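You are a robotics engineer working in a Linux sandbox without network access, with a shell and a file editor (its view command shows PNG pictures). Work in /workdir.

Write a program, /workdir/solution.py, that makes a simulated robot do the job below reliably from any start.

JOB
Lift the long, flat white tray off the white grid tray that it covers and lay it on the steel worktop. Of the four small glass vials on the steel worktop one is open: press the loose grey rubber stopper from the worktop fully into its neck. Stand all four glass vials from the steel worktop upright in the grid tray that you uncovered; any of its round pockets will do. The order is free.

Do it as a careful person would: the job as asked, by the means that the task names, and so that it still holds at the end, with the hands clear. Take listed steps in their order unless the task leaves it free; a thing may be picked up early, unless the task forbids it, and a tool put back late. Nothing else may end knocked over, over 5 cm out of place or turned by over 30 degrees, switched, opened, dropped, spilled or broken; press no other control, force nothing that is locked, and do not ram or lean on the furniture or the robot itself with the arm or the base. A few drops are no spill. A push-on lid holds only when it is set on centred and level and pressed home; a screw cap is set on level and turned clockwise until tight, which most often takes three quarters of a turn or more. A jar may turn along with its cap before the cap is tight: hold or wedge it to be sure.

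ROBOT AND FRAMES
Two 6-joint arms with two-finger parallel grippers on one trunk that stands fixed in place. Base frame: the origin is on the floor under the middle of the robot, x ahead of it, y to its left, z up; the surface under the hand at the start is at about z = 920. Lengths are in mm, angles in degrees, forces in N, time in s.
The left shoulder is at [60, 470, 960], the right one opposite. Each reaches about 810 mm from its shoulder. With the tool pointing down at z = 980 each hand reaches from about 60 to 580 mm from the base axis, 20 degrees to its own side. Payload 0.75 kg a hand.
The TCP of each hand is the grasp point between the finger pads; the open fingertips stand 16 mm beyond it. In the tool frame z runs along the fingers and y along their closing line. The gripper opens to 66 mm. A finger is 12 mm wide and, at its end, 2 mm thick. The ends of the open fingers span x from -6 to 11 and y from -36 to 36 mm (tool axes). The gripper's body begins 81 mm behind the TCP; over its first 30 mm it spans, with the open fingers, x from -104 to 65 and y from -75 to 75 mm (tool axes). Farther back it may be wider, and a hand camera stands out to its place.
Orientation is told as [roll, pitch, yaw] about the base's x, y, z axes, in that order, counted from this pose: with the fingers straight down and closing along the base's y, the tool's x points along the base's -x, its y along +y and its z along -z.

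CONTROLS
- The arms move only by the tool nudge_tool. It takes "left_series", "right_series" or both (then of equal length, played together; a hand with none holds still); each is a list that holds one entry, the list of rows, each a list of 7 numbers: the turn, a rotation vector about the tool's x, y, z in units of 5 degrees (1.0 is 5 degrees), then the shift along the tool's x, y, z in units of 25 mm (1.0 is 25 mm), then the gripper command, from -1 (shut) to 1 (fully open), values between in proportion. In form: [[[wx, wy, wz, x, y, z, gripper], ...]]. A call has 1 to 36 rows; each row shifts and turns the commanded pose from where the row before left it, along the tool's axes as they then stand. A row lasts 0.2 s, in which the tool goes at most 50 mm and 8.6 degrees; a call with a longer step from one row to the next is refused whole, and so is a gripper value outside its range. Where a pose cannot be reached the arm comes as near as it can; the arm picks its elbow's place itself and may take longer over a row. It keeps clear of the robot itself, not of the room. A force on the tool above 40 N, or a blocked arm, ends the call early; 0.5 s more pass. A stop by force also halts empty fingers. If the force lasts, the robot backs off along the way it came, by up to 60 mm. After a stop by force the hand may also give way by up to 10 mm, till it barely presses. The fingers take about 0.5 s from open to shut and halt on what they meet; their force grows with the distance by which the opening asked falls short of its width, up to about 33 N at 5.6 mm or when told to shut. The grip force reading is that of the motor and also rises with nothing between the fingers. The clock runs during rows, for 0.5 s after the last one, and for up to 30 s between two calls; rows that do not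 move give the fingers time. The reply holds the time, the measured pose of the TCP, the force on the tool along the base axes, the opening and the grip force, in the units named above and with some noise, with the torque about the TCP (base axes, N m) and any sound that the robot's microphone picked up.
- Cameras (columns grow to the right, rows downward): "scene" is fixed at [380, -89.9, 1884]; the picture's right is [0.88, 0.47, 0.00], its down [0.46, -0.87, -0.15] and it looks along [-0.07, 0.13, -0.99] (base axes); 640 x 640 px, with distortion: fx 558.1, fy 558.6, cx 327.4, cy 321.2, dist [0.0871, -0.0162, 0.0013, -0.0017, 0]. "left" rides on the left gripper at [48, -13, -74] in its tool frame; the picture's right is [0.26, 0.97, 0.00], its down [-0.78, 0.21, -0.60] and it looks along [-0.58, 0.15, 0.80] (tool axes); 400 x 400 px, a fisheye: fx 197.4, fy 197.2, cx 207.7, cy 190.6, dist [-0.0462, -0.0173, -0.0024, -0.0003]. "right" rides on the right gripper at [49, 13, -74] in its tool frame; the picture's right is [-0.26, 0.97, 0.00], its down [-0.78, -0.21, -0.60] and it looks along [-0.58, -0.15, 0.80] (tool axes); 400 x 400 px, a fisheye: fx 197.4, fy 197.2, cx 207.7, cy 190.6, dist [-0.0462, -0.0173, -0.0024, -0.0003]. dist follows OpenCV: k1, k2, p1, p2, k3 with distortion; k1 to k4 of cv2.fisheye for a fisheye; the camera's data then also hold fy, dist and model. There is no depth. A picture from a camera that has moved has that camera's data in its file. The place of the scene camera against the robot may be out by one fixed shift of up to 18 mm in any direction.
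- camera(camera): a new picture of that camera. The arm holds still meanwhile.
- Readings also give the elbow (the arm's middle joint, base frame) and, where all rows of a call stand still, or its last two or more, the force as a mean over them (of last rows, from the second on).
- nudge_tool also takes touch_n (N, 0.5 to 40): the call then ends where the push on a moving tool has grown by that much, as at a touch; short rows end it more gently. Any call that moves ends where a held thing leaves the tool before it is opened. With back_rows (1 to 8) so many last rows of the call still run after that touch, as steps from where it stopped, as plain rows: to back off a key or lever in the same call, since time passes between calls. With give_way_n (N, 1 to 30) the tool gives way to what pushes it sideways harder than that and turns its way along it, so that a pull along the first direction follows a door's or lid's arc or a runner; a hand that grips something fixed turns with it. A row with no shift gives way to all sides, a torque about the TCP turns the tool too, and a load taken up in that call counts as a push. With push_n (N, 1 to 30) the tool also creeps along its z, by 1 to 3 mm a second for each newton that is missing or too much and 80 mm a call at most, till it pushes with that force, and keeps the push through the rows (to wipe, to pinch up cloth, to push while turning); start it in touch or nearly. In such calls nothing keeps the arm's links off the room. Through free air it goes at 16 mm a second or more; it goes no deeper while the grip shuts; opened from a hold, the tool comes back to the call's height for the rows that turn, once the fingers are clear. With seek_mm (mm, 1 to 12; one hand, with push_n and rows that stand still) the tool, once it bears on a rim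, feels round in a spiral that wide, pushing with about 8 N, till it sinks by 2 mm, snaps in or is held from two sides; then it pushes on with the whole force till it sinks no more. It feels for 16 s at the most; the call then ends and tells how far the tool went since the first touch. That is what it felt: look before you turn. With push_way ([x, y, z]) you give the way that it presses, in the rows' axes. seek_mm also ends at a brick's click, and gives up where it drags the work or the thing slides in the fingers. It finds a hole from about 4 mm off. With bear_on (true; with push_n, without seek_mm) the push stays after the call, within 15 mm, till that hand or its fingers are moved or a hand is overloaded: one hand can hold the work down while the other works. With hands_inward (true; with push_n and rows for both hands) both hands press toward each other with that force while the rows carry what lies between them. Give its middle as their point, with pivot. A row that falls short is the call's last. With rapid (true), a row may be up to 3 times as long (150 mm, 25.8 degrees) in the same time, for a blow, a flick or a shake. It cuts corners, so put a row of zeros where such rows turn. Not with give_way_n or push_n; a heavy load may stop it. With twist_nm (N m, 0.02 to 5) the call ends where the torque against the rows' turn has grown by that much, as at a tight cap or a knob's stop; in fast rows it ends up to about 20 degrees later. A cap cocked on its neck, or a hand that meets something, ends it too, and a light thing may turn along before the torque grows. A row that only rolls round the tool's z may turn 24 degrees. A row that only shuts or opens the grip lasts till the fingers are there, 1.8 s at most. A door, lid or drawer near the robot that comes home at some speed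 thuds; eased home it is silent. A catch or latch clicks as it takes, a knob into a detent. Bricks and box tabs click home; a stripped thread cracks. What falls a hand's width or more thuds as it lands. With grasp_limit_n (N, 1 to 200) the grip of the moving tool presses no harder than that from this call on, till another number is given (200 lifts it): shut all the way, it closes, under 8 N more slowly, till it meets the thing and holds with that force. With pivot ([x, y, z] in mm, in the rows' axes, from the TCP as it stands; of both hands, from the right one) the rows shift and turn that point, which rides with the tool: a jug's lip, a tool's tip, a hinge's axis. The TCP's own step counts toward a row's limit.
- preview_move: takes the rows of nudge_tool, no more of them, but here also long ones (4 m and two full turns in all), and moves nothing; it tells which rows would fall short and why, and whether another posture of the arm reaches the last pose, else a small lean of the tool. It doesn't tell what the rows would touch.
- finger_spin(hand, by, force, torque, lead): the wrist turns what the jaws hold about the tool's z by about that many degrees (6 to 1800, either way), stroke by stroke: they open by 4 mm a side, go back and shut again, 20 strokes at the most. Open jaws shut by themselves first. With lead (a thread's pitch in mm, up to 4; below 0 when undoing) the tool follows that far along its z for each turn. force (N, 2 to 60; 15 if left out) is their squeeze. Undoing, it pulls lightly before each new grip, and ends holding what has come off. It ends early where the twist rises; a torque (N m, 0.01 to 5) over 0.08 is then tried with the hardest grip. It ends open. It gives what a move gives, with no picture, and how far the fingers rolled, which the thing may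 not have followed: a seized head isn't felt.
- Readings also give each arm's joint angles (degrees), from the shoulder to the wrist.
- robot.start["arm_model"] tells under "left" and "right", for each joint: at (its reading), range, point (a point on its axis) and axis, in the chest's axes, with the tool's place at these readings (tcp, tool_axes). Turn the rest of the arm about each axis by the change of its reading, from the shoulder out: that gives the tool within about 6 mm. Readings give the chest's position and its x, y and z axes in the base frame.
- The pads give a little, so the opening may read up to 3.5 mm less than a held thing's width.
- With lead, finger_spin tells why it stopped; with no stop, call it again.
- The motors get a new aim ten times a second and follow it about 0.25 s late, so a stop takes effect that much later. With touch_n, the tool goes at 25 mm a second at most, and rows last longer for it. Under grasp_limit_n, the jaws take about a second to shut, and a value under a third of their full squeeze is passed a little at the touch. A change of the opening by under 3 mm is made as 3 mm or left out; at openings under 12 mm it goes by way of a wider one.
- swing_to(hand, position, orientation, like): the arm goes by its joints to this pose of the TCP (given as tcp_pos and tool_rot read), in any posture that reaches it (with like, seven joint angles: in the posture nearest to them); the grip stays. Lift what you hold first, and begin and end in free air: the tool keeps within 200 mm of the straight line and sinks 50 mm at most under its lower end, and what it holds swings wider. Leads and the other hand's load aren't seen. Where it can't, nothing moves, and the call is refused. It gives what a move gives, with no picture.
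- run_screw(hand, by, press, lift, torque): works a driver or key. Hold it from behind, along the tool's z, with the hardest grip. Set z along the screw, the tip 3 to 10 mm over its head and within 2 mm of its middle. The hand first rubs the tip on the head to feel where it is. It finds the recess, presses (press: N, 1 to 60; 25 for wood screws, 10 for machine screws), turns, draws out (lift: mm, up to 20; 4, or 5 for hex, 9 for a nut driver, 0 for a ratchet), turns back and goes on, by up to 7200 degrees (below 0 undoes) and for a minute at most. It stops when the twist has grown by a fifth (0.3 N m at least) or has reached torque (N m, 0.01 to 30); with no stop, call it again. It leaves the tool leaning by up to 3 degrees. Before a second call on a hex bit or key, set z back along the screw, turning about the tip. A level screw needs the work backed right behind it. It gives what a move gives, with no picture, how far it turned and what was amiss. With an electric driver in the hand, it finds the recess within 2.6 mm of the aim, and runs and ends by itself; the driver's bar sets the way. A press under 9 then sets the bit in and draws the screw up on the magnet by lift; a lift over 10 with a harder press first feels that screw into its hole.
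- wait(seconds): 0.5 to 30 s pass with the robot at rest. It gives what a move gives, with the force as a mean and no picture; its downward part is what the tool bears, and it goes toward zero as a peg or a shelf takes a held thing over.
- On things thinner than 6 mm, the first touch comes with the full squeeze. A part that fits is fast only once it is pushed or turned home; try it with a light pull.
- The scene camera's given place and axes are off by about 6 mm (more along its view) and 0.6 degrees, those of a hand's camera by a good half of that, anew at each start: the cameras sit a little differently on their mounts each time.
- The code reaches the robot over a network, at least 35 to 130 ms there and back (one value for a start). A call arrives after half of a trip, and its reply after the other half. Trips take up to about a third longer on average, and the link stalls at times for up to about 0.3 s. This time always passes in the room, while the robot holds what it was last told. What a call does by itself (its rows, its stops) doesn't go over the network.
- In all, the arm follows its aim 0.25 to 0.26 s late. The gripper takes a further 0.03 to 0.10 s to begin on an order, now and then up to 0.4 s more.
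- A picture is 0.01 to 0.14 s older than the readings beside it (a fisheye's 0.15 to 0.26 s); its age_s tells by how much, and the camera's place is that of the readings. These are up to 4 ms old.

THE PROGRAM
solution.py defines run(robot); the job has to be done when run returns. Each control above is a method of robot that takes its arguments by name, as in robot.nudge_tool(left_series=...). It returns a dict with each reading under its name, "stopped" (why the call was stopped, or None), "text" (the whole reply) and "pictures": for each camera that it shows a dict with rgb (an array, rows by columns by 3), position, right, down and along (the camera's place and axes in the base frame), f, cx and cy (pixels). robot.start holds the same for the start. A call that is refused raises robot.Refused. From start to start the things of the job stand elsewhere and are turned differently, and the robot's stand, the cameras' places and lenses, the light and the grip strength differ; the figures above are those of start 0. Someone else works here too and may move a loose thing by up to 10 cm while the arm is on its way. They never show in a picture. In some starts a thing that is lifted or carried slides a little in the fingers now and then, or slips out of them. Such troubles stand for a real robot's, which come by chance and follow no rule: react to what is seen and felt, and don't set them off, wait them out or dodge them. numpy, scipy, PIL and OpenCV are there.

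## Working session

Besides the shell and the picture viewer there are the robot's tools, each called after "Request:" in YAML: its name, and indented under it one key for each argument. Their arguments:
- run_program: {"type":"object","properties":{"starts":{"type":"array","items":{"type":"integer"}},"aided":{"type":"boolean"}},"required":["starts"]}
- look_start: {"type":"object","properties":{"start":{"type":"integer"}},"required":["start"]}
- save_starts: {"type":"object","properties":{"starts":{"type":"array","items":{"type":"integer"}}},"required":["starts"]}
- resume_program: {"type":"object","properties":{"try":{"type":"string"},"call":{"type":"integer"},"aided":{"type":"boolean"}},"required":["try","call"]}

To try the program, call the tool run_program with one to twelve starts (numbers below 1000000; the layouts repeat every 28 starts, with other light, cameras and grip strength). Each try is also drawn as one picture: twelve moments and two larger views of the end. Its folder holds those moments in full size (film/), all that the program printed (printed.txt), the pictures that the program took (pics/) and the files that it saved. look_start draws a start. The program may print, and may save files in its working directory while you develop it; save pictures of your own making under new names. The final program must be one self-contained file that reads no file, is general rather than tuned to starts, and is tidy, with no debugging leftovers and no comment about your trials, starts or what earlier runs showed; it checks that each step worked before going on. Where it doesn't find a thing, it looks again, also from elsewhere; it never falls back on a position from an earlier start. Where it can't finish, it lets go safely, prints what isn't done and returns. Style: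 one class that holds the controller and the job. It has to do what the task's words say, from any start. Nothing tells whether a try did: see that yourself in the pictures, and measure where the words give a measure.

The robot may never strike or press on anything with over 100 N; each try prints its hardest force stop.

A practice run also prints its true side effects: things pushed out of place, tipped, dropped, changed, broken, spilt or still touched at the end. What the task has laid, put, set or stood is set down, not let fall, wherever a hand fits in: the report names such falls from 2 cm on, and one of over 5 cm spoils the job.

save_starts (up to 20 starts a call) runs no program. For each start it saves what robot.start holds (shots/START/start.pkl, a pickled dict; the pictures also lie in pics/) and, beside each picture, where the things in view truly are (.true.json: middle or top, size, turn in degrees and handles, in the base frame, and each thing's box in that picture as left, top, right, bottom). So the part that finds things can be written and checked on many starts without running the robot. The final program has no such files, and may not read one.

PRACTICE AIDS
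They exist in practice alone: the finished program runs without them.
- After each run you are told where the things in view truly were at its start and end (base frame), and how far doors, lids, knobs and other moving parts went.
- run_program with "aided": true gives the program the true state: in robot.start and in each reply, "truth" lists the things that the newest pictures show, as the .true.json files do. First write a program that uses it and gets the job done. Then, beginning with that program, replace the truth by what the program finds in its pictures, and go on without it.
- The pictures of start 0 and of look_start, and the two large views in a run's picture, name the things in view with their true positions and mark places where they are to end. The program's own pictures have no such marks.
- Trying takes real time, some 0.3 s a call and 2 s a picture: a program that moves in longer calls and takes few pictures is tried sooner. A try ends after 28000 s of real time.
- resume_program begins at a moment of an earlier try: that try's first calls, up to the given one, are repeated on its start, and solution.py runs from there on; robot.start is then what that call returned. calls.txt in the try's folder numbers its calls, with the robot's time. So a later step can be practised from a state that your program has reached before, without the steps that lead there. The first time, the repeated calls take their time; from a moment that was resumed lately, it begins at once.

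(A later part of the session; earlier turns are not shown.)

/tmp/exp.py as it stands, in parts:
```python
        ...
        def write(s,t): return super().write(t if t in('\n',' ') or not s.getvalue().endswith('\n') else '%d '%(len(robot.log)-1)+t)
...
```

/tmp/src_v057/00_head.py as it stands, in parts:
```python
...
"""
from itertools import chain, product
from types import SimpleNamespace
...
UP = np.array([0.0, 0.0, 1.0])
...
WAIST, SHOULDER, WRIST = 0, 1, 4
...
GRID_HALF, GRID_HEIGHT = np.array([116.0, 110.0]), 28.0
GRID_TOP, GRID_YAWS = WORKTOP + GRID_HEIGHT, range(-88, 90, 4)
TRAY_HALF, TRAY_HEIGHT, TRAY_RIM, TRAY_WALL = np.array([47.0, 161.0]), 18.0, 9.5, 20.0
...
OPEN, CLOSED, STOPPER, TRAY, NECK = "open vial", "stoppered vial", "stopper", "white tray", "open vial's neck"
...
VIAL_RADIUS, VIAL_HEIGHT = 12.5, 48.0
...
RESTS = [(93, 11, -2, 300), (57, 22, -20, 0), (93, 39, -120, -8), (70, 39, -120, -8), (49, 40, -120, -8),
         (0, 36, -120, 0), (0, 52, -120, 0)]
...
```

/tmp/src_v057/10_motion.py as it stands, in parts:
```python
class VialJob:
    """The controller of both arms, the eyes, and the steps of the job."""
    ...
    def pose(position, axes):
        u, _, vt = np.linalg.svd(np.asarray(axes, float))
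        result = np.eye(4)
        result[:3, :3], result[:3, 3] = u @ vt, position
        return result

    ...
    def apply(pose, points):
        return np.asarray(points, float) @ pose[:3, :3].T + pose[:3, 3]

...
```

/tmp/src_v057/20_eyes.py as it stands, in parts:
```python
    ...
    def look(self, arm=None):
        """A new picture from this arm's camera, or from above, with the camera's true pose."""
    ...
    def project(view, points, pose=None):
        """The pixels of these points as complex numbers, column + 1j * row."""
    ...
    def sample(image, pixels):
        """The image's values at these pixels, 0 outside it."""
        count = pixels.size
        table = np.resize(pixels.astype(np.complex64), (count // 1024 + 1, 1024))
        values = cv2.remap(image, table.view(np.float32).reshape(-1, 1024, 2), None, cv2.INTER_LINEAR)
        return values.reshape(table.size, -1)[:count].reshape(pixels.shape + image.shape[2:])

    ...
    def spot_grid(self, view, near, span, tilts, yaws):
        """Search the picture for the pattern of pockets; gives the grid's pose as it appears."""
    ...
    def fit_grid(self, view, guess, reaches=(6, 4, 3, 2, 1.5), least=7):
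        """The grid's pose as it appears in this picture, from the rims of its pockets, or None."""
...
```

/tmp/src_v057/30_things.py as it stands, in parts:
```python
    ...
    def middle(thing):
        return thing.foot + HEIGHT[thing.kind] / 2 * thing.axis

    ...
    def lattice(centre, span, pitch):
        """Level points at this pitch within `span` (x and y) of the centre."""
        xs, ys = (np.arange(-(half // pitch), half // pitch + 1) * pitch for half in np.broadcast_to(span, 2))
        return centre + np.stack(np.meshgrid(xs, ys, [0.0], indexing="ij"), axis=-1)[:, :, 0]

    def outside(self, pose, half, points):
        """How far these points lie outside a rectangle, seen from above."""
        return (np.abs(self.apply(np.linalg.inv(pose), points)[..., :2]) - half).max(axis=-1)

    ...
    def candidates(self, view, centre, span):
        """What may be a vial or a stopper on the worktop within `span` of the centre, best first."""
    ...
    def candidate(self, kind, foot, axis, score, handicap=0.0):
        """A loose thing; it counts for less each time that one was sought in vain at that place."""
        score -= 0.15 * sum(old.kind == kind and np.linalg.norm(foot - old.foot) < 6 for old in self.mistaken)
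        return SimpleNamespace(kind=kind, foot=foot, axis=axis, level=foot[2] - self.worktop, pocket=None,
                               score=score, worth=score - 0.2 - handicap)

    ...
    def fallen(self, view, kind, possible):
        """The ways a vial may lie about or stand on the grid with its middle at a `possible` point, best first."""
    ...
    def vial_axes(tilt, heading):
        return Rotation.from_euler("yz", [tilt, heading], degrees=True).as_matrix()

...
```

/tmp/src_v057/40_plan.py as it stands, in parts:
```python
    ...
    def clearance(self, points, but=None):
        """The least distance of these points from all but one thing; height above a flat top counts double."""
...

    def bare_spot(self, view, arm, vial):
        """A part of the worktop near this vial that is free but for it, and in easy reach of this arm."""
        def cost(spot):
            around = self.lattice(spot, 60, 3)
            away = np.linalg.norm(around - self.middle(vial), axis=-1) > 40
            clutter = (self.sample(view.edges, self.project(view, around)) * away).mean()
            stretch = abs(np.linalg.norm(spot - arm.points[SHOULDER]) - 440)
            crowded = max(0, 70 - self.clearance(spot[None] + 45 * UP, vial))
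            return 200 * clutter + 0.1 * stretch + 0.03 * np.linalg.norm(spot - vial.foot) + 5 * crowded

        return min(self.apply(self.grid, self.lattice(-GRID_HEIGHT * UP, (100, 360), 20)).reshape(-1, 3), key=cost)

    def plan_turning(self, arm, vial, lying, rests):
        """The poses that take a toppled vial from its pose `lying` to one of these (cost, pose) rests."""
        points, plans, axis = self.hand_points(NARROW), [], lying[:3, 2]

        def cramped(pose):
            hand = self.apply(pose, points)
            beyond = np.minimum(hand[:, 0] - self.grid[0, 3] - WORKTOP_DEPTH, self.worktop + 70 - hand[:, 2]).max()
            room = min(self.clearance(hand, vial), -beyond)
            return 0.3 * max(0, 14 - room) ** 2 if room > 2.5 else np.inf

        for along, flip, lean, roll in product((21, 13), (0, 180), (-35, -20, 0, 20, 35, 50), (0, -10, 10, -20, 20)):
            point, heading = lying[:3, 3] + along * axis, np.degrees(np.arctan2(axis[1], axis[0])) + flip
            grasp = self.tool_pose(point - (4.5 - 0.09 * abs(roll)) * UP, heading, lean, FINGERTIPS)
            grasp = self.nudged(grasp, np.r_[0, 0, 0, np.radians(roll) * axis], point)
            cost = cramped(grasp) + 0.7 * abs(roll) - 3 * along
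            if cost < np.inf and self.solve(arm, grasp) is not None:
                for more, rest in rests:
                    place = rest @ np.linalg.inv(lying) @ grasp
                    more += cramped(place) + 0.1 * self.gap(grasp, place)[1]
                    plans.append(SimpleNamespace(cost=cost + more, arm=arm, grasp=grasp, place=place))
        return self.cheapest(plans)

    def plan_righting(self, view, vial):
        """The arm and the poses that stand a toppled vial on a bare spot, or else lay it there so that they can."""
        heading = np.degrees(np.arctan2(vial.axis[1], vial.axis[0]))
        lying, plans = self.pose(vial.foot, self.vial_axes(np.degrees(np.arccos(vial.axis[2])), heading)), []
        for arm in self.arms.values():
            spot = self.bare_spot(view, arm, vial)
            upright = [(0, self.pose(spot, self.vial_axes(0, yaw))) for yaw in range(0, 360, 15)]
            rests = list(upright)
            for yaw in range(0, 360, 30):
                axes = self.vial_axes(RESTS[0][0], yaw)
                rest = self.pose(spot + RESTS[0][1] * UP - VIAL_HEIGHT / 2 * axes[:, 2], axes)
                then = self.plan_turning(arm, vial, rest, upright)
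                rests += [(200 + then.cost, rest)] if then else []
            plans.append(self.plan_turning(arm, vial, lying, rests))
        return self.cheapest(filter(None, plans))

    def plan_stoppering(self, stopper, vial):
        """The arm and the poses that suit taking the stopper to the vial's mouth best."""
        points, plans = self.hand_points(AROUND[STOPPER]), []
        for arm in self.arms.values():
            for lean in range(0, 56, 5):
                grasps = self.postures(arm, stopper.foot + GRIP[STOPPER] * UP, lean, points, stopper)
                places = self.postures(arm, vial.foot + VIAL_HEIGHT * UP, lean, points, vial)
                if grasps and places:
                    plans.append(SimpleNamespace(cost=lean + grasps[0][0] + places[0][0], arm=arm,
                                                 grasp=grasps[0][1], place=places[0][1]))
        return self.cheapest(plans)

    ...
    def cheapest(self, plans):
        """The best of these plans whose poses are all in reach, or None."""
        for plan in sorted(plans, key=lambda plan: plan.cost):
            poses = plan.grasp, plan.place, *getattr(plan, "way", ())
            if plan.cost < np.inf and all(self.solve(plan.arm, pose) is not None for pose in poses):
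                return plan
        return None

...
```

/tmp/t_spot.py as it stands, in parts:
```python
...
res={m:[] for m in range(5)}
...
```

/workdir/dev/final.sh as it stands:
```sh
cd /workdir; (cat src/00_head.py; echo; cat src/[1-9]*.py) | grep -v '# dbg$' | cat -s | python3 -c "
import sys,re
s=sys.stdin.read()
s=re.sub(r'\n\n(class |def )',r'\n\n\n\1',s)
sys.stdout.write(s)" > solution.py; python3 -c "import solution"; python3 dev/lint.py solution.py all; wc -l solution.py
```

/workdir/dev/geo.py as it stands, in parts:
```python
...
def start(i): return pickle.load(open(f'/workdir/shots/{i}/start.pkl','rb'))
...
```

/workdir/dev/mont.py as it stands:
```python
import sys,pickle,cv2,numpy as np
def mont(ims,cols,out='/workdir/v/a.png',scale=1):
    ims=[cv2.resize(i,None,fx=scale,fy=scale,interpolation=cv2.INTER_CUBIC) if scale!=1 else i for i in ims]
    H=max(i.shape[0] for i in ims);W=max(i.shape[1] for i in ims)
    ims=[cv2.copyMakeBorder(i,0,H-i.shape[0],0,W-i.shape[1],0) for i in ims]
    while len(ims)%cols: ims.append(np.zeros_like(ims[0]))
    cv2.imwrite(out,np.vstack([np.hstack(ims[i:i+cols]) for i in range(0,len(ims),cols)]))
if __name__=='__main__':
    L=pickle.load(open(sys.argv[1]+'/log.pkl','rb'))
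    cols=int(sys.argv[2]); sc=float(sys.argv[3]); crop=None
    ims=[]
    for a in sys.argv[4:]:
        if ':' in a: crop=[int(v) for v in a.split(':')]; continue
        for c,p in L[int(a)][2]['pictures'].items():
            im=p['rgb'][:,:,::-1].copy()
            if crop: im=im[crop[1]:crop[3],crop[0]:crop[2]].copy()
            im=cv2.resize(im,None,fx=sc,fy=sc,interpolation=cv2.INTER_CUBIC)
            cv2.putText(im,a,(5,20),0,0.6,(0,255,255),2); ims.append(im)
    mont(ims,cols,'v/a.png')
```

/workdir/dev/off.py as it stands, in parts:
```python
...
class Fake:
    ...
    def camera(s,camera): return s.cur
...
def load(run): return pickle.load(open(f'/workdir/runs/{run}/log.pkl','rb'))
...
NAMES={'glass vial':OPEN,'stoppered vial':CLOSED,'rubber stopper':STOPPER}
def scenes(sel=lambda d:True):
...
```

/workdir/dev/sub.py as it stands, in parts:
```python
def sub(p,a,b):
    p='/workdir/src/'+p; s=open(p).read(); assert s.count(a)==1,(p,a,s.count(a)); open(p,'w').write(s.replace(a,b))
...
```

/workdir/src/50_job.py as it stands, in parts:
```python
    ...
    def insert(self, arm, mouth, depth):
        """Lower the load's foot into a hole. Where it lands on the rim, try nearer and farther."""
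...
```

View /workdir/v/a.png

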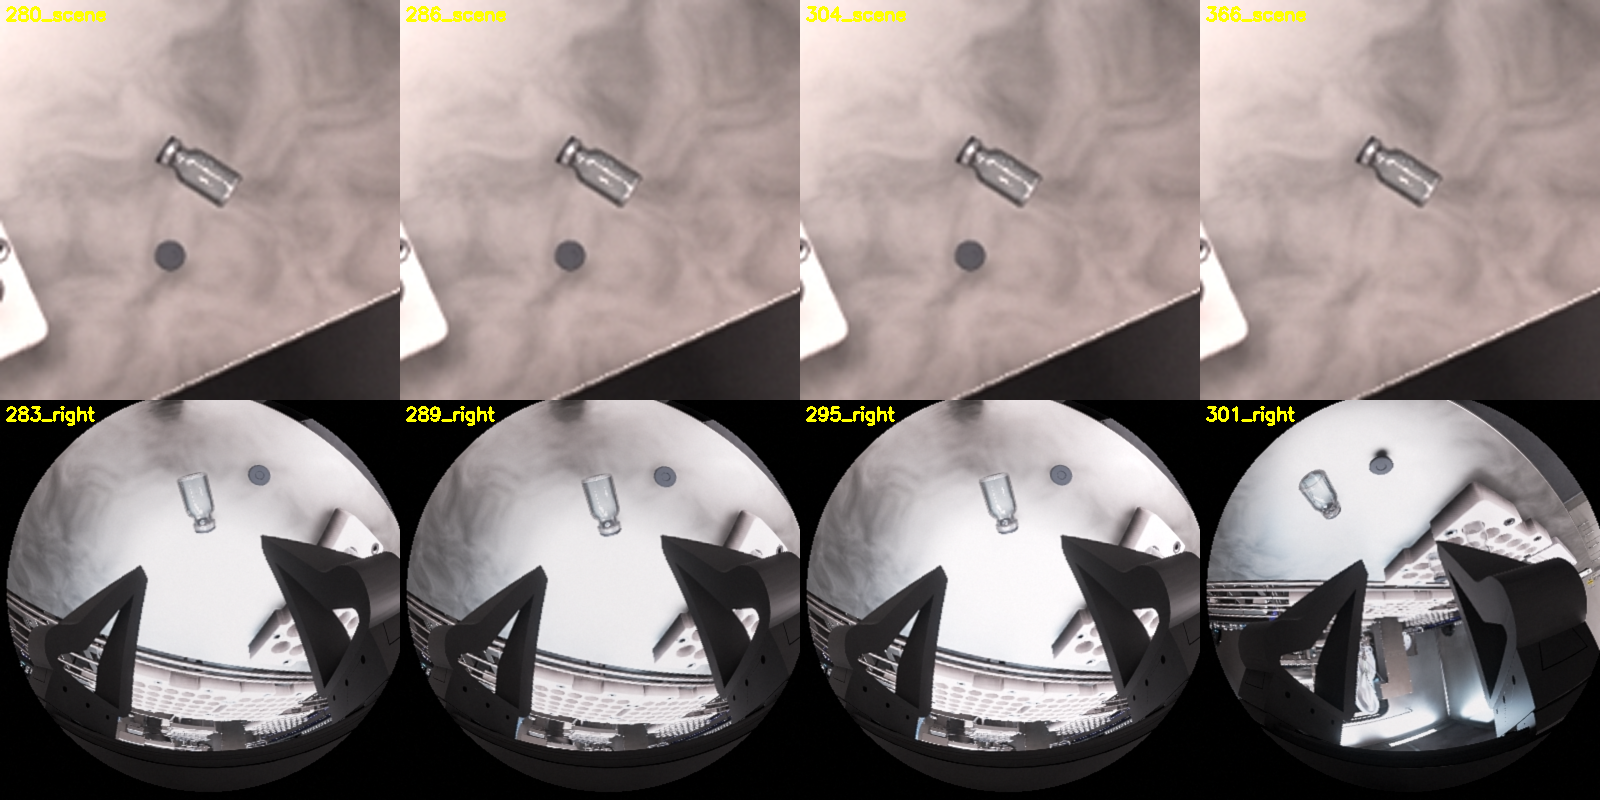

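```bash
cd /workdir; cat > /tmp/t1.py <<'E'
exec(open('/workdir/dev/off.py').read())
d='/workdir/runs/057_start1078/pics/'
def pic(n):
    j=json.load(open(d+n+'.json')); j['rgb']=cv2.imread(d+n+'.png')[:,:,::-1].copy(); return j
print({k:v for k,v in pic('280_scene').items() if k!='rgb'})
J=VialJob(Fake(start(14)))
J.robot.cur={'pictures':{'scene':pic('280_scene')}}
v=J.look()
g=J.fit_grid(v,J.spot_grid(v,J.pose([450,50,GRID_TOP],np.eye(3)),(250,450),[0],[-4,0,4]),(2,1.5,1.5))
J.grid=J.pose([530,50,948],np.eye(3)); J.scene_correction=J.grid@np.linalg.inv(g); v=J.look()
J.tray=J.pose([460,389,920],np.eye(3))
vial=J.fallen(v,CLOSED,lambda p:np.linalg.norm(p[:,:2]-[471,-190],axis=1)<24)[0]
print(vial)
c=J.candidates(v,np.array([430,-150,920.]),(60,60)); print(c[:2])
st=[t for t in c if t.kind==STOPPER][0]
for things in ([vial,st],[vial]):
    J.things=things
    t=time.time(); p=J.plan_righting(v,vial); print(time.time()-t, p and (p.cost,p.arm.hand,p.grasp[:3,2],p.place[:3,2:]))
    print([J.bare_spot(v,a,vial) for a in J.arms.values()])
E
python3 /tmp/t1.py
```

```text
{'position': [358.0, 44.7, 2034.3], 'right': [-0.3955, -0.9185, 0.0], 'down': [-0.9093, 0.3916, -0.1406], 'along': [0.1291, -0.0556, -0.9901], 'f': 675.0, 'cx': 327.4, 'cy': 321.2, 'fy': 675.6, 'dist': [0.0871, -0.0162, 0.0013, -0.0017, 0], 'model': 'radial', 'age_s': 0.101}
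namespace(kind='stoppered vial', foot=array([ 451.87, -201.5 ,  932.26]), axis=array([ 0.85,  0.53, -0.05]), level=np.float64(12.256062949830607), pocket=None, score=np.float64(0.6944419302329692), worth=np.float64(0.39444193023296914))
[namespace(kind='stopper', foot=array([ 430.8, -150.8,  920. ]), axis=array([ 0.,  0.,  1.]), level=np.float64(0.0), pocket=None, score=np.float64(0.8460528570412607), worth=np.float64(0.4960528570412607)), namespace(kind='stoppered vial', foot=array([ 427.6, -144.8,  920. ]), axis=array([ 0.,  0.,  1.]), level=np.float64(0.0), pocket=None, score=np.float64(0.6324498030522534), worth=np.float64(0.4324498030522534))]
2.0795202255249023 None
[array([ 630.,  250.,  920.]), array([ 630., -150.,  920.])]
1.685081958770752 None
[array([ 630.,  250.,  920.]), array([ 630., -150.,  920.])]
```

```bash
cd /workdir; cat > /tmp/t2.py <<'E'
exec(open('/workdir/dev/off.py').read())
import collections
from multiprocessing import Pool
D=pickle.load(open('/tmp/scenes.pkl','rb')); print(len(D), D[0].keys())
print(collections.Counter((len([t for t in d['T'] if t['name'] in NAMES and t['foot_top_z'][0]<922]), [t for t in d['T'] if 'white' in t['name']][0]['centre'][2]<935) for d in D))
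print(collections.Counter(tuple(np.round(d['grid'][:2,3],-1)) for d in D))
E
python3 /tmp/t2.py; nproc
```

```text
474 dict_keys(['run', 'pic', 'corr', 'grid', 'T', 'parked'])
Counter({(5, False): 147, (5, True): 80, (0, True): 72, (2, True): 49, (3, True): 45, (1, True): 41, (4, True): 40})
Counter({(np.float64(430.0), np.float64(50.0)): 306, (np.float64(430.0), np.float64(100.0)): 52, (np.float64(430.0), np.float64(150.0)): 44, (np.float64(480.0), np.float64(0.0)): 25, (np.float64(430.0), np.float64(-50.0)): 22, (np.float64(530.0), np.float64(50.0)): 19, (np.float64(420.0), np.float64(160.0)): 4, (np.float64(530.0), np.float64(60.0)): 2})
2
```

```bash
cd /workdir; cat > /tmp/t3.py <<'E'
exec(open('/workdir/dev/off.py').read())
rng=np.random.default_rng(int(sys.argv[1])); res=[]
def sel(d): return [t for t in d['T'] if 'white' in t['name']][0]['centre'][2]<935
n=0
for d,J,v in scenes(sel):
    tr=d['tr']; vs=[i for i,(k,f) in enumerate(tr) if k!=STOPPER]
    if not vs: continue
    n+=1
    if n%2!=int(sys.argv[1])%2: continue
    i=rng.choice(vs)
    J.things=[J.candidate(k,f,UP,1) for j,(k,f) in enumerate(tr) if j!=i]
    for _ in range(200):
        mid=tr[i][1]+rng.uniform(0,.8)*(J.grid[:3,3]-tr[i][1])+rng.normal(0,20,3); mid[2]=931
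        ax=J.vial_axes(93,rng.uniform(0,360))[:,2]; ends=mid+np.outer([-25,0,25],ax)
        if J.outside(J.grid,GRID_HALF,ends).min()>13 and J.outside(J.tray,TRAY_HALF,ends).min()>13 and all(np.linalg.norm((ends-t.foot)[:,:2],axis=1).min()>26 for t in J.things): break
    else: continue
    vial=J.candidate(tr[i][0],mid-24*ax,ax,1); J.things.append(vial)
    t=time.time(); p=J.plan_righting(v,vial); dt=time.time()-t
    res.append(p is not None)
    if p is None:
        print(d['run'],'grid',J.grid[:2,3].round(),'mid',mid[:2].round(),'ax',ax[:2],'gap',J.outside(J.grid,GRID_HALF,ends).min().round(),'near',min([np.linalg.norm((ends-t.foot)[:,:2],axis=1).min() for t in J.things[:-1]],default=0).round() if J.things[:-1] else None,[J.bare_spot(v,a,vial)[:2].round() for a in J.arms.values()] if hasattr(J,'bare_spot') else '',round(dt,1))
print(sum(res),len(res))
E
(OMP_NUM_THREADS=1 python3 /tmp/t3.py 0 > /tmp/o0 2>&1 & OMP_NUM_THREADS=1 python3 /tmp/t3.py 1 > /tmp/o1 2>&1; wait); cat /tmp/o0 /tmp/o1
```

```text
Still running in the background as job /tmp/bash_jobs.1000/9cdedea9d697 (pid 12583).
```

```bash
cat /tmp/o0 /tmp/o1
```

```text
035_start10:185 grid [430. -50.] mid [ 511.  116.] ax [ 0.61 -0.79] gap 36.0 near 398.0 [array([ 530.,  130.]), array([ 530., -290.])] 4.5
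100 101
026_start14:63 grid [ 530.   50.] mid [ 597. -103.] ax [-0.86  0.51] gap 30.0 near 157.0 [array([ 590.,  410.]), array([ 510., -130.])] 6.7
030_start9:102 grid [ 430.   50.] mid [ 501. -111.] ax [ 0.83 -0.56] gap 37.0 near 139.0 [array([ 530., -130.]), array([ 530., -150.])] 2.9
035_start23:205 grid [ 430.  100.] mid [395. -31.] ax [ 0.96 -0.27] gap 15.0 near 86.0 [array([ 490.,  400.]), array([ 370., -260.])] 8.5
035_start8:143 grid [ 430.  150.] mid [514. -36.] ax [ 0.61  0.79] gap 56.0 near 168.0 [array([530., -30.]), array([530., -50.])] 2.1
98 102
```

```bash
cd /workdir; cat > /tmp/e.py <<'E'
exec(open('/workdir/dev/sub.py').read())
f='src/40_plan.py'
s=open(f).read()
a=s.index('    def bare_spot(self'); b=s.index('    def plan_turning(')
s=s[:a]+'''    def bare_spots(self, view, arm, vial):
        """Parts of the worktop near this vial that are free but for it and in easy reach of this arm, best first."""
        def cost(spot):
            around = self.lattice(spot, 60, 3)
            away = np.linalg.norm(around - self.middle(vial), axis=-1) > 40
            clutter = (self.sample(view.edges, self.project(view, around)) * away).mean()
            stretch = np.linalg.norm(spot - arm.points[SHOULDER]) - 440
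            crowded = max(0, 70 - self.clearance(spot[None] + 45 * UP, vial))
            return 200 * clutter + 0.002 * stretch ** 2 + 0.03 * np.linalg.norm(spot - vial.foot) + 5 * crowded

        spots = self.apply(self.grid, self.lattice(-GRID_HEIGHT * UP, (100, 360), 20)).reshape(-1, 3)
        spots = sorted((spot for spot in spots if self.clearance(spot[None] + 25 * UP, vial) > 45), key=cost)
        while spots:
            yield spots[0]
            spots = [spot for spot in spots if np.linalg.norm(spot - spots[0]) > 70]

'''+s[b:]
a=s.index('    def plan_righting(self'); b=s.index('    def plan_stoppering(')
s=s[:a]+'''    def rests_on(self, spot, arm, vial):
        """The (cost, pose) rests of a vial on this spot: upright, or else lying so that this arm can stand it up."""
        upright = [(0, self.pose(spot, self.vial_axes(0, yaw))) for yaw in range(0, 360, 15)]
        rests = list(upright)
        for yaw in range(0, 360, 30):
            axes = self.vial_axes(RESTS[0][0], yaw)
            rest = self.pose(spot + RESTS[0][1] * UP - VIAL_HEIGHT / 2 * axes[:, 2], axes)
            then = self.plan_turning(arm, vial, rest, upright)
            rests += [(200 + then.cost, rest)] if then else []
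        return rests

    def plan_righting(self, view, vial):
        """The arm and the poses that bring a toppled vial to rest on the first bare spot where they can."""
        heading = np.degrees(np.arctan2(vial.axis[1], vial.axis[0]))
        lying = self.pose(vial.foot, self.vial_axes(np.degrees(np.arccos(vial.axis[2])), heading))
        for spots in islice(zip(*(self.bare_spots(view, arm, vial) for arm in self.arms.values())), 4):
            plans = [self.plan_turning(arm, vial, lying, self.rests_on(spot, arm, vial))
                     for arm, spot in zip(self.arms.values(), spots)]
            if any(plans):
                return self.cheapest(filter(None, plans))
        return None

'''+s[b:]
open(f,'w').write(s)
sub('src/00_head.py','from itertools import chain, product','from itertools import chain, islice, product')
E
python3 /tmp/e.py; sed -i 's/print(\[J.bare_spot(v,a,vial) for a in J.arms.values()\])/print([list(islice(J.bare_spots(v,a,vial),4)) for a in J.arms.values()])/' /tmp/t1.py; python3 /tmp/t1.py | tail -12
sed -i "s/\[J.bare_spot(v,a,vial)\[:2\].round() for a in J.arms.values()\] if hasattr(J,'bare_spot') else ''/[[s[:2].round() for s in islice(J.bare_spots(v,a,vial),4)] for a in J.arms.values()]/" /tmp/t3.py
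```

```text
{'position': [358.0, 44.7, 2034.3], 'right': [-0.3955, -0.9185, 0.0], 'down': [-0.9093, 0.3916, -0.1406], 'along': [0.1291, -0.0556, -0.9901], 'f': 675.0, 'cx': 327.4, 'cy': 321.2, 'fy': 675.6, 'dist': [0.0871, -0.0162, 0.0013, -0.0017, 0], 'model': 'radial', 'age_s': 0.101}
namespace(kind='stoppered vial', foot=array([ 451.87, -201.5 ,  932.26]), axis=array([ 0.85,  0.53, -0.05]), level=np.float64(12.256062949830607), pocket=None, score=np.float64(0.6944419302329692), worth=np.float64(0.39444193023296914))
[namespace(kind='stopper', foot=array([ 430.8, -150.8,  920. ]), axis=array([ 0.,  0.,  1.]), level=np.float64(0.0), pocket=None, score=np.float64(0.8460528570412607), worth=np.float64(0.4960528570412607)), namespace(kind='stoppered vial', foot=array([ 427.6, -144.8,  920. ]), axis=array([ 0.,  0.,  1.]), level=np.float64(0.0), pocket=None, score=np.float64(0.6324498030522534), worth=np.float64(0.4324498030522534))]Traceback (most recent call last):
  File "/tmp/e.py", line 47, in <module>
    sub('src/00_head.py','from itertools import chain, product','from itertools import chain, islice, product')
    ~~~^^^^^^^^^^^^^^^^^^^^^^^^^^^^^^^^^^^^^^^^^^^^^^^^^^^^^^^^^^^^^^^^^^^^^^^^^^^^^^^^^^^^^^^^^^^^^^^^^^^^^^^^
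  File "<string>", line 2, in sub
FileNotFoundError: [Errno 2] No such file or directory: '/workdir/src/src/00_head.py'
Traceback (most recent call last):
  File "/tmp/t1.py", line 18, in <module>
    t=time.time(); p=J.plan_righting(v,vial); print(time.time()-t, p and (p.cost,p.arm.hand,p.grasp[:3,2],p.place[:3,2:]))
                     ~~~~~~~~~~~~~~~^^^^^^^^
  File "/tmp/joined.py", line 959, in plan_righting
    for spots in islice(zip(*(self.bare_spots(view, arm, vial) for arm in self.arms.values())), 4):
                 ^^^^^^
NameError: name 'islice' is not defined. Did you mean: 'slice'?
```

```bash
cd /workdir; sed -i 's/from itertools import chain, product/from itertools import chain, islice, product/' src/00_head.py; python3 /tmp/t1.py | tail -n +4
(OMP_NUM_THREADS=1 python3 /tmp/t3.py 0 > /tmp/o0 2>&1 & OMP_NUM_THREADS=1 python3 /tmp/t3.py 1 > /tmp/o1 2>&1; wait); cat /tmp/o0 /tmp/o1
```

```text
6.980173110961914 (np.float64(100.46352125305123), 'right', array([ 0.,  0., -1.]), array([[   0.  ,  470.  ],
       [  -0.  , -229.4 ],
       [  -1.  ,  943.36]]))
[[array([ 590.,  350.,  920.]), array([ 590.,  270.,  920.]), array([ 630.,  410.,  920.]), array([ 630.,  210.,  920.])], [array([ 470., -230.,  920.]), array([ 430., -290.,  920.]), array([ 530., -190.,  920.]), array([ 510., -290.,  920.])]]
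5.6230714321136475 (np.float64(100.55619805183164), 'right', array([ 0.,  0., -1.]), array([[   0.  ,  450.  ],
       [  -0.  , -209.4 ],
       [  -1.  ,  943.36]]))
[[array([ 590.,  350.,  920.]), array([ 590.,  270.,  920.]), array([ 630.,  410.,  920.]), array([ 630.,  210.,  920.])], [array([ 450., -210.,  920.]), array([ 490., -270.,  920.]), array([ 510., -170.,  920.]), array([ 430., -130.,  920.])]]
Still running in the background as job /tmp/bash_jobs.1000/8eba6488e665 (pid 12665).
```

```bash
cd /workdir; cat runs/057_start1055/printed.txt; python3 - <<'E'
L=[l.split() for l in open('/workdir/runs/057_start1055/calls.txt')]
run=0;out=[]
for l in L:
    if l[3]=='nudge_tool': run+=1
    else:
        if run: out.append(f'n{run}')
        run=0
        if l[3]!='wait': out.append(f'{l[3][:3]}{l[0]}@{float(l[1]):.0f}')
print(' '.join(out))
E
ls runs/057_start1055/pics | grep png | tr '\n' ' '
```

```text
Setback: the stoppered vial did not go in
swi1@1 swi2@2 n1 swi4@8 n1 swi6@13 cam7@14 n2 cam11@22 n1 cam14@25 n1 cam17@27 n1 cam20@32 n1 cam23@38 n1 cam26@44 n1 cam29@49 n1 cam32@54 n1 swi34@61 cam35@61 n2 cam38@71 n4 cam43@76 n13 swi57@108 cam58@108 n2 cam62@116 n1 cam65@118 n1 cam68@121 n1 cam71@126 n1 cam74@131 n1 cam77@138 n1 cam80@143 n1 cam83@148 n1 swi85@155 cam86@155 n1 cam89@163 n1 cam92@167 n6 cam100@178 n4 cam106@189 n15 swi122@215 cam123@215 n1 cam126@224 n1 cam129@228 n6 cam137@236 n4 cam143@248 n55 swi199@327 n20 swi220@360 cam221@360 n1 cam224@371 n1 cam227@375 n9 cam238@390 n4 cam244@402 n15 swi260@425 cam261@426 n1 cam264@439 n1 cam267@443 n5 cam274@452 n5 cam281@464 n14 swi296@488 cam297@488 n1 cam300@502 n1 cam303@506 n7 cam312@516 n3 cam317@527 n15 swi333@556 cam334@556 n1 cam337@564 n1 cam340@568 n7 cam349@581 n3 cam354@592 n17 swi372@624 cam373@624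 n1 cam376@632 n9 swi386@648 swi387@649 n3 swi391@658 cam392@658
000_left.png 000_right.png 000_scene.png 009_scene.png 014_left.png 017_left.png 021_left.png 025_left.png 029_left.png 033_left.png 037_left.png 041_left.png 045_scene.png 049_scene.png 054_scene.png 073_scene.png 078_right.png 081_right.png 085_right.png 088_right.png 092_right.png 096_right.png 099_right.png 103_right.png 107_scene.png 110_right.png 114_right.png 123_right.png 130_right.png 149_scene.png 152_right.png 156_right.png 164_right.png 171_right.png 256_scene.png 259_right.png 262_right.png 274_right.png 281_right.png 299_scene.png 302_left.png 305_left.png 313_left.png 320_left.png 337_scene.png 340_right.png 343_right.png 353_right.png 358_right.png 376_scene.png 379_right.png 382_right.png 391_right.png 397_right.png 417_scene.png 420_right.png 437_scene.png 
```

```bash
cd /workdir; cat > /tmp/m.py <<'E'
import sys; sys.path.insert(0,'/workdir/dev')
from mont import mont
import cv2
d='/workdir/runs/057_start1055/pics/'
ims=[]
for n in ['149_scene','164_right','171_right','256_scene','259_right','274_right','281_right','299_scene']:
    im=cv2.imread(d+n+'.png')
    if 'scene' in n: im=im[130:530,120:520].copy()
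    cv2.putText(im,n,(5,20),0,0.6,(0,255,255),2); ims.append(im)
mont(ims,4)
E
python3 /tmp/m.py
```

```text
(no output)
```

View /workdir/v/a.png

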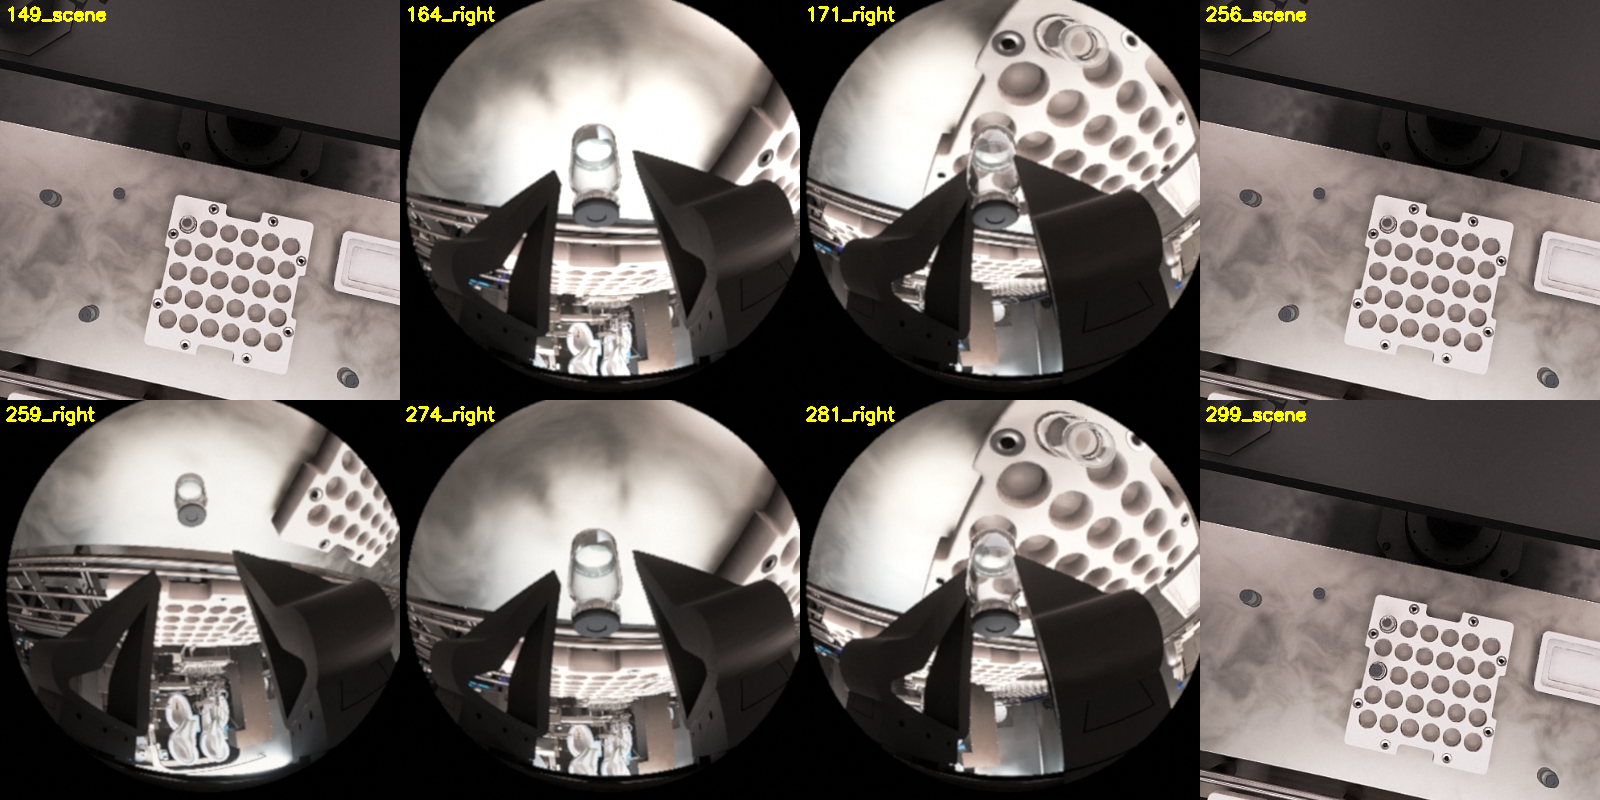

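```bash
cd /workdir; sed -n 140,200p runs/057_start1055/calls.txt | awk 'NR>1{printf "%s:%.1f ", $1,$2-p} {p=$2}'; echo; cat /tmp/o0 /tmp/o1
cat > solution.py <<'E'
import pickle
def run(robot):
    s = robot.start
    print(s["right_tcp_pos"], s["right_tool_rot"], s["right_gripper_width"], s["right_wrist_force"])
    for cam in ("right", "scene"):
        o = robot.camera(camera=cam)
        for t in o["truth"]:
            if "vial" in t["name"] or "grid" in t["name"]:
                print(cam, t["name"], t["centre"], t.get("tilt"), t.get("foot_top_z"))
E
```

```text
141:4.2 142:1.0 143:0.1 144:1.2 145:2.3 146:1.0 147:0.9 148:1.0 149:0.9 150:1.0 151:1.9 152:1.0 153:2.4 154:1.7 155:1.0 156:1.1 157:1.0 158:1.0 159:0.9 160:2.0 161:2.3 162:1.6 163:1.0 164:0.9 165:0.9 166:1.0 167:0.9 168:1.0 169:1.0 170:2.1 171:1.0 172:2.3 173:2.5 174:2.3 175:1.6 176:0.9 177:1.1 178:1.0 179:0.9 180:0.9 181:1.0 182:2.0 183:0.9 184:2.4 185:2.3 186:2.4 187:2.3 188:2.4 189:2.3 190:2.4 191:1.6 192:0.9 193:1.0 194:0.9 195:1.0 196:0.9 197:1.0 198:0.9 199:0.8 200:1.8 
```

Request:
resume_program:
  try: "057_start1055"
  call: 150
  aided: true

```text
start 1055: the program ran to its end; ended at 256 s after 2 calls; force stops 0; side effects: out vial is still touched; out vial does not stay where it was left; picture: runs/058_start1055/film.png
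truly, at the start (base frame, mm): flat white tray middle [480.0, 0.0, 957.0], turned -90.0 degrees; steel worktop top [477.0, 147.0, 920.0], turned -90.0 degrees; glass vial middle [426.0, -201.0, 944.0], turned 1.0 degrees; side grid tray middle [480.0, 0.0, 934.0], turned -90.0 degrees; stoppered vial middle [580.0, 200.0, 944.0], turned -90.0 degrees; stoppered vial middle [570.0, -200.0, 944.0], turned -90.0 degrees; stoppered vial middle [410.0, -300.0, 944.0], turned -90.0 degrees; rubber stopper middle [380.0, -200.0, 925.0], turned -90.0 degrees; rubber stopper middle [410.0, -300.0, 966.0], turned -90.0 degrees; rubber stopper middle [570.0, -200.0, 966.0], turned -90.0 degrees; rubber stopper middle [580.0, 200.0, 966.0], turned -90.0 degrees
truly, at the end (base frame, mm): flat white tray middle [412.0, 318.0, 929.0], turned -90.0 degrees; steel worktop top [477.0, 147.0, 920.0], turned -90.0 degrees; glass vial middle [407.0, -82.0, 956.0], turned 14.0 degrees; side grid tray middle [480.0, 0.0, 934.0], turned -90.0 degrees; stoppered vial middle [580.0, 200.0, 944.0], turned -90.0 degrees; stoppered vial middle [479.0, -82.0, 969.0], turned -74.0 degrees; stoppered vial middle [410.0, -300.0, 944.0], turned -90.0 degrees; rubber stopper middle [479.0, -83.0, 992.0], turned -74.0 degrees; rubber stopper middle [380.0, -200.0, 925.0], turned -90.0 degrees; rubber stopper middle [410.0, -300.0, 966.0], turned -90.0 degrees; rubber stopper middle [580.0, 200.0, 966.0], turned -90.0 degrees; central grid tray middle [816.0, -176.0, 934.0], turned -90.0 degrees; left grid tray middle [817.0, 45.0, 934.0], turned -90.0 degrees
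truly, parts that move: lane stop peg slides from 0 (shut) to 25 (open) mm: 0 at the start, 0 to 0 on the way, 0 at the end; doser plunger slides from 0 (shut) to 20 (open) mm: -0 at the start, -0 to -0 on the way, -0 at the end
[480.2, -82.8, 981.2] [-2.9, -14.9, 44.9] 20.2 [3.0, 2.7, 6.4]
right glass vial [407.0, -82.0, 956.0] 0 [932.0, 980.0]
right side grid tray [480.0, 0.0, 934.0] 0 [920.0, 948.0]
right stoppered vial [580.0, 200.0, 944.0] 0 [920.0, 968.0]
right stoppered vial [479.0, -82.0, 969.0] 2 [945.0, 994.0]
right stoppered vial [410.0, -300.0, 944.0] 0 [920.0, 968.0]
right central grid tray [816.0, -176.0, 934.0] 0 [920.0, 948.0]
right left grid tray [817.0, 45.0, 934.0] 0 [920.0, 948.0]
scene glass vial [407.0, -82.0, 956.0] 0 [932.0, 980.0]
scene side grid tray [480.0, 0.0, 934.0] 0 [920.0, 948.0]
scene stoppered vial [580.0, 200.0, 944.0] 0 [920.0, 968.0]
scene stoppered vial [479.0, -82.0, 969.0] 2 [945.0, 994.0]
scene stoppered vial [410.0, -300.0, 944.0] 0 [920.0, 968.0]
scene central grid tray [816.0, -176.0, 934.0] 0 [920.0, 948.0]
scene left grid tray [817.0, 45.0, 934.0] 0 [920.0, 948.0]
```

Request:
resume_program:
  try: "057_start1055"
  call: 159
  aided: true

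```text
start 1055: the program ran to its end; ended at 268 s after 2 calls; force stops 0; side effects: out vial is still touched; picture: runs/059_start1055/film.png
truly, at the start (base frame, mm): flat white tray middle [480.0, 0.0, 957.0], turned -90.0 degrees; steel worktop top [477.0, 147.0, 920.0], turned -90.0 degrees; glass vial middle [426.0, -201.0, 944.0], turned 1.0 degrees; side grid tray middle [480.0, 0.0, 934.0], turned -90.0 degrees; stoppered vial middle [580.0, 200.0, 944.0], turned -90.0 degrees; stoppered vial middle [570.0, -200.0, 944.0], turned -90.0 degrees; stoppered vial middle [410.0, -300.0, 944.0], turned -90.0 degrees; rubber stopper middle [380.0, -200.0, 925.0], turned -90.0 degrees; rubber stopper middle [410.0, -300.0, 966.0], turned -90.0 degrees; rubber stopper middle [570.0, -200.0, 966.0], turned -90.0 degrees; rubber stopper middle [580.0, 200.0, 966.0], turned -90.0 degrees
truly, at the end (base frame, mm): flat white tray middle [412.0, 318.0, 929.0], turned -90.0 degrees; steel worktop top [477.0, 147.0, 920.0], turned -90.0 degrees; glass vial middle [407.0, -82.0, 956.0], turned 14.0 degrees; side grid tray middle [480.0, 0.0, 934.0], turned -90.0 degrees; stoppered vial middle [580.0, 200.0, 944.0], turned -90.0 degrees; stoppered vial middle [476.0, -84.0, 972.0], turned -74.0 degrees; stoppered vial middle [410.0, -300.0, 944.0], turned -90.0 degrees; rubber stopper middle [476.0, -84.0, 995.0], turned -74.0 degrees; rubber stopper middle [410.0, -300.0, 966.0], turned -90.0 degrees; rubber stopper middle [580.0, 200.0, 966.0], turned -90.0 degrees; central grid tray middle [816.0, -176.0, 934.0], turned -90.0 degrees; left grid tray middle [817.0, 45.0, 934.0], turned -90.0 degrees
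[477.6, -84.6, 984.1] [-2.8, -14.7, 44.8] 20.0 [-9.2, -9.4, 1.9]
right glass vial [407.0, -82.0, 956.0] 0 [932.0, 980.0]
right side grid tray [480.0, 0.0, 934.0] 0 [920.0, 948.0]
right stoppered vial [580.0, 200.0, 944.0] 0 [920.0, 968.0]
right stoppered vial [476.0, -84.0, 972.0] 1 [948.0, 996.0]
right stoppered vial [410.0, -300.0, 944.0] 0 [920.0, 968.0]
right central grid tray [816.0, -176.0, 934.0] 0 [920.0, 948.0]
right left grid tray [817.0, 45.0, 934.0] 0 [920.0, 948.0]
scene glass vial [407.0, -82.0, 956.0] 0 [932.0, 980.0]
scene side grid tray [480.0, 0.0, 934.0] 0 [920.0, 948.0]
scene stoppered vial [580.0, 200.0, 944.0] 0 [920.0, 968.0]
scene stoppered vial [476.0, -84.0, 972.0] 1 [948.0, 996.0]
scene stoppered vial [410.0, -300.0, 944.0] 0 [920.0, 968.0]
scene central grid tray [816.0, -176.0, 934.0] 0 [920.0, 948.0]
scene left grid tray [817.0, 45.0, 934.0] 0 [920.0, 948.0]
```

```bash
cd /workdir; sh dev/final.sh; cat /tmp/o0 /tmp/o1; python3 - <<'E'
import glob,re,collections
import numpy as np
rows=[]
for f in sorted(glob.glob('/workdir/runs/0[3-5]*/out.txt')):
    L=[l for l in open(f) if ' insert ' in l]
    for i,l in enumerate(L):
        p=l.split()
        try: sh,dep,ab=float(p[2]),float(p[3]),float(p[4])
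        except: continue
        rows.append((f,sh,dep,ab,l.strip()))
v=[r for r in rows if r[2]==8.0]; s=[r for r in rows if r[2]!=8.0]
print(len(v),len(s))
print(np.histogram([r[3] for r in v],[-9,0.6,1,2,3,4,5,6,7,8,20]))
print(np.histogram([r[3]/r[2] for r in s],[-9,0.1,.2,.3,.4,.5,.6,.7,.8,.9,1,9]))
for r in v:
    if r[3]>2 or r[1]!=0: print(r[0][14:-8],r[4])
E
```

```text
1507 solution.py
101 101
282 64
(array([254,   8,   0,   0,   2,   4,   3,   1,   4,   6]), array([-9. ,  0.6,  1. ,  2. ,  3. ,  4. ,  5. ,  6. ,  7. ,  8. , 20. ]))
(array([48, 14,  2,  0,  0,  0,  0,  0,  0,  0,  0]), array([-9. ,  0.1,  0.2,  0.3,  0.4,  0.5,  0.6,  0.7,  0.8,  0.9,  1. ,
        9. ]))
030_start7 220 insert 0 8.0 7.0 [ 0.83 -0.79 -0.96]
030_start7 239 insert -2.4 8.0 -1.0 [-1.45  0.85 -8.99]
036_start225 176 insert 0 8.0 7.3 [-0.14  0.44 -0.66]
036_start225 192 insert -2.4 8.0 -1.6 [-0.9  -1.18 -9.6 ]
036_start227 176 insert 0 8.0 8.4 [ 1.41  1.    0.43]
036_start227 194 insert -2.4 8.0 -0.7 [-0.32 -1.47 -8.72]
036_start229 177 insert 0 8.0 7.2 [ 1.49  0.22 -0.8 ]
036_start229 191 insert -2.4 8.0 5.8 [-0.38 -1.75 -2.22]
036_start229 206 insert 2.4 8.0 -1.7 [ 2.05  1.84 -9.7 ]
047_start501 222 insert 0 8.0 4.0 [ 0.18 -0.52 -4.04]
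047_start501 263 insert 0 8.0 5.1 [ 0.79  0.54 -2.95]
047_start501 276 insert -2.4 8.0 -0.6 [-1.92 -2.27 -8.64]
047_start506 132 insert 0 8.0 10.2 [ 0.13  0.73  2.18]
047_start506 143 insert -2.4 8.0 -1.3 [-0.77 -1.27 -9.29]
047_start508 267 insert 0 8.0 8.2 [ 0.39  1.25  0.23]
047_start508 283 insert -2.4 8.0 -1.9 [-2.21 -1.69 -9.86]
047_start509 280 insert 0 8.0 4.3 [ 0.21 -0.33 -3.74]
047_start509 293 insert -2.4 8.0 7.5 [-1.29 -1.18 -0.52]
047_start509 307 insert 2.4 8.0 -0.4 [ 1.09  1.44 -8.43]
050_start20 738 insert 0 8.0 3.6 [ 0.49 -0.83 -4.36]
050_start3 660 insert 0 8.0 4.4 [ 0.57 -0.12 -3.6 ]
050_start3 675 insert -2.4 8.0 -0.3 [-1.24  1.56 -8.3 ]
052_start10 161 insert 0 8.0 3.6 [ 0.63  0.5  -4.37]
052_start5 414 insert 0 8.0 6.1 [-0.2   0.27 -1.89]
052_start5 427 insert -2.4 8.0 5.5 [-0.16 -1.81 -2.5 ]
052_start5 443 insert 2.4 8.0 -2.0 [  1.11   0.29 -10.01]
053_start19 232 insert 0 8.0 4.0 [ 0.07 -0.45 -3.97]
053_start19 247 insert -2.4 8.0 8.0 [-2.05 -1.32  0.03]
053_start19 264 insert 2.4 8.0 0.1 [ 1.65  1.54 -7.86]
054_start14 212 insert 0 8.0 10.2 [ 0.61  0.45  2.16]
054_start14 227 insert -2.4 8.0 9.4 [-1.27 -1.56  1.43]
054_start14 242 insert 2.4 8.0 -0.4 [ 1.7   2.35 -8.39]
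```

```bash
cd /workdir; cat > solution.py <<'E'
def run(robot):
    s = robot.start
    print(s["right_tcp_pos"], s["right_tool_rot"], s["right_gripper_width"], s["right_wrist_force"])
    o = robot.camera(camera="right")
    for t in o["truth"]:
        if "stoppered" in t["name"] and t["centre"][2] > 950:
            print(t["name"], t["centre"], t.get("tilt"), t.get("foot_top_z"))
E
cat /tmp/o0 /tmp/o1
```

```text
101 101
```

Request:
resume_program:
  try: "057_start1055"
  call: 169
  aided: true

```text
start 1055: the program ran to its end; ended at 281 s after 1 calls; force stops 0; side effects: out vial is still touched; out vial does not stay where it was left; picture: runs/060_start1055/film.png
truly, at the start (base frame, mm): flat white tray middle [480.0, 0.0, 957.0], turned -90.0 degrees; steel worktop top [477.0, 147.0, 920.0], turned -90.0 degrees; glass vial middle [426.0, -201.0, 944.0], turned 1.0 degrees; side grid tray middle [480.0, 0.0, 934.0], turned -90.0 degrees; stoppered vial middle [580.0, 200.0, 944.0], turned -90.0 degrees; stoppered vial middle [570.0, -200.0, 944.0], turned -90.0 degrees; stoppered vial middle [410.0, -300.0, 944.0], turned -90.0 degrees; rubber stopper middle [380.0, -200.0, 925.0], turned -90.0 degrees; rubber stopper middle [410.0, -300.0, 966.0], turned -90.0 degrees; rubber stopper middle [570.0, -200.0, 966.0], turned -90.0 degrees; rubber stopper middle [580.0, 200.0, 966.0], turned -90.0 degrees
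truly, at the end (base frame, mm): flat white tray middle [412.0, 318.0, 929.0], turned -90.0 degrees; steel worktop top [477.0, 147.0, 920.0], turned -90.0 degrees; glass vial middle [407.0, -82.0, 956.0], turned 14.0 degrees; side grid tray middle [480.0, 0.0, 934.0], turned -90.0 degrees; stoppered vial middle [580.0, 200.0, 944.0], turned -90.0 degrees; stoppered vial middle [481.0, -81.0, 969.0], turned -74.0 degrees; stoppered vial middle [410.0, -300.0, 944.0], turned -90.0 degrees; rubber stopper middle [480.0, -81.0, 991.0], turned -74.0 degrees; rubber stopper middle [410.0, -300.0, 966.0], turned -90.0 degrees; rubber stopper middle [580.0, 200.0, 966.0], turned -90.0 degrees; central grid tray middle [816.0, -176.0, 934.0], turned -90.0 degrees; left grid tray middle [817.0, 45.0, 934.0], turned -90.0 degrees
[481.8, -81.2, 980.6] [-3.0, -15.6, 44.8] 20.0 [2.7, 2.7, 8.8]
stoppered vial [481.0, -81.0, 969.0] 2 [944.0, 993.0]
```

Request:
resume_program:
  try: "057_start1055"
  call: 198
  aided: true

```text
start 1055: the program ran to its end; ended at 326 s after 1 calls; force stops 0; side effects: out vial is still touched; picture: runs/061_start1055/film.png
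truly, at the start (base frame, mm): flat white tray middle [480.0, 0.0, 957.0], turned -90.0 degrees; steel worktop top [477.0, 147.0, 920.0], turned -90.0 degrees; glass vial middle [426.0, -201.0, 944.0], turned 1.0 degrees; side grid tray middle [480.0, 0.0, 934.0], turned -90.0 degrees; stoppered vial middle [580.0, 200.0, 944.0], turned -90.0 degrees; stoppered vial middle [570.0, -200.0, 944.0], turned -90.0 degrees; stoppered vial middle [410.0, -300.0, 944.0], turned -90.0 degrees; rubber stopper middle [380.0, -200.0, 925.0], turned -90.0 degrees; rubber stopper middle [410.0, -300.0, 966.0], turned -90.0 degrees; rubber stopper middle [570.0, -200.0, 966.0], turned -90.0 degrees; rubber stopper middle [580.0, 200.0, 966.0], turned -90.0 degrees
truly, at the end (base frame, mm): flat white tray middle [412.0, 318.0, 929.0], turned -90.0 degrees; steel worktop top [477.0, 147.0, 920.0], turned -90.0 degrees; glass vial middle [407.0, -82.0, 956.0], turned 14.0 degrees; side grid tray middle [480.0, 0.0, 934.0], turned -90.0 degrees; stoppered vial middle [580.0, 200.0, 944.0], turned -90.0 degrees; stoppered vial middle [483.0, -80.0, 972.0], turned -73.0 degrees; stoppered vial middle [410.0, -300.0, 944.0], turned -90.0 degrees; rubber stopper middle [482.0, -80.0, 994.0], turned -73.0 degrees; rubber stopper middle [410.0, -300.0, 966.0], turned -90.0 degrees; rubber stopper middle [580.0, 200.0, 966.0], turned -90.0 degrees; central grid tray middle [816.0, -176.0, 934.0], turned -90.0 degrees; left grid tray middle [817.0, 45.0, 934.0], turned -90.0 degrees
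[483.5, -80.4, 983.4] [-3.2, -16.6, 45.3] 20.0 [5.5, 4.5, 8.2]
stoppered vial [483.0, -80.0, 972.0] 3 [947.0, 996.0]
```

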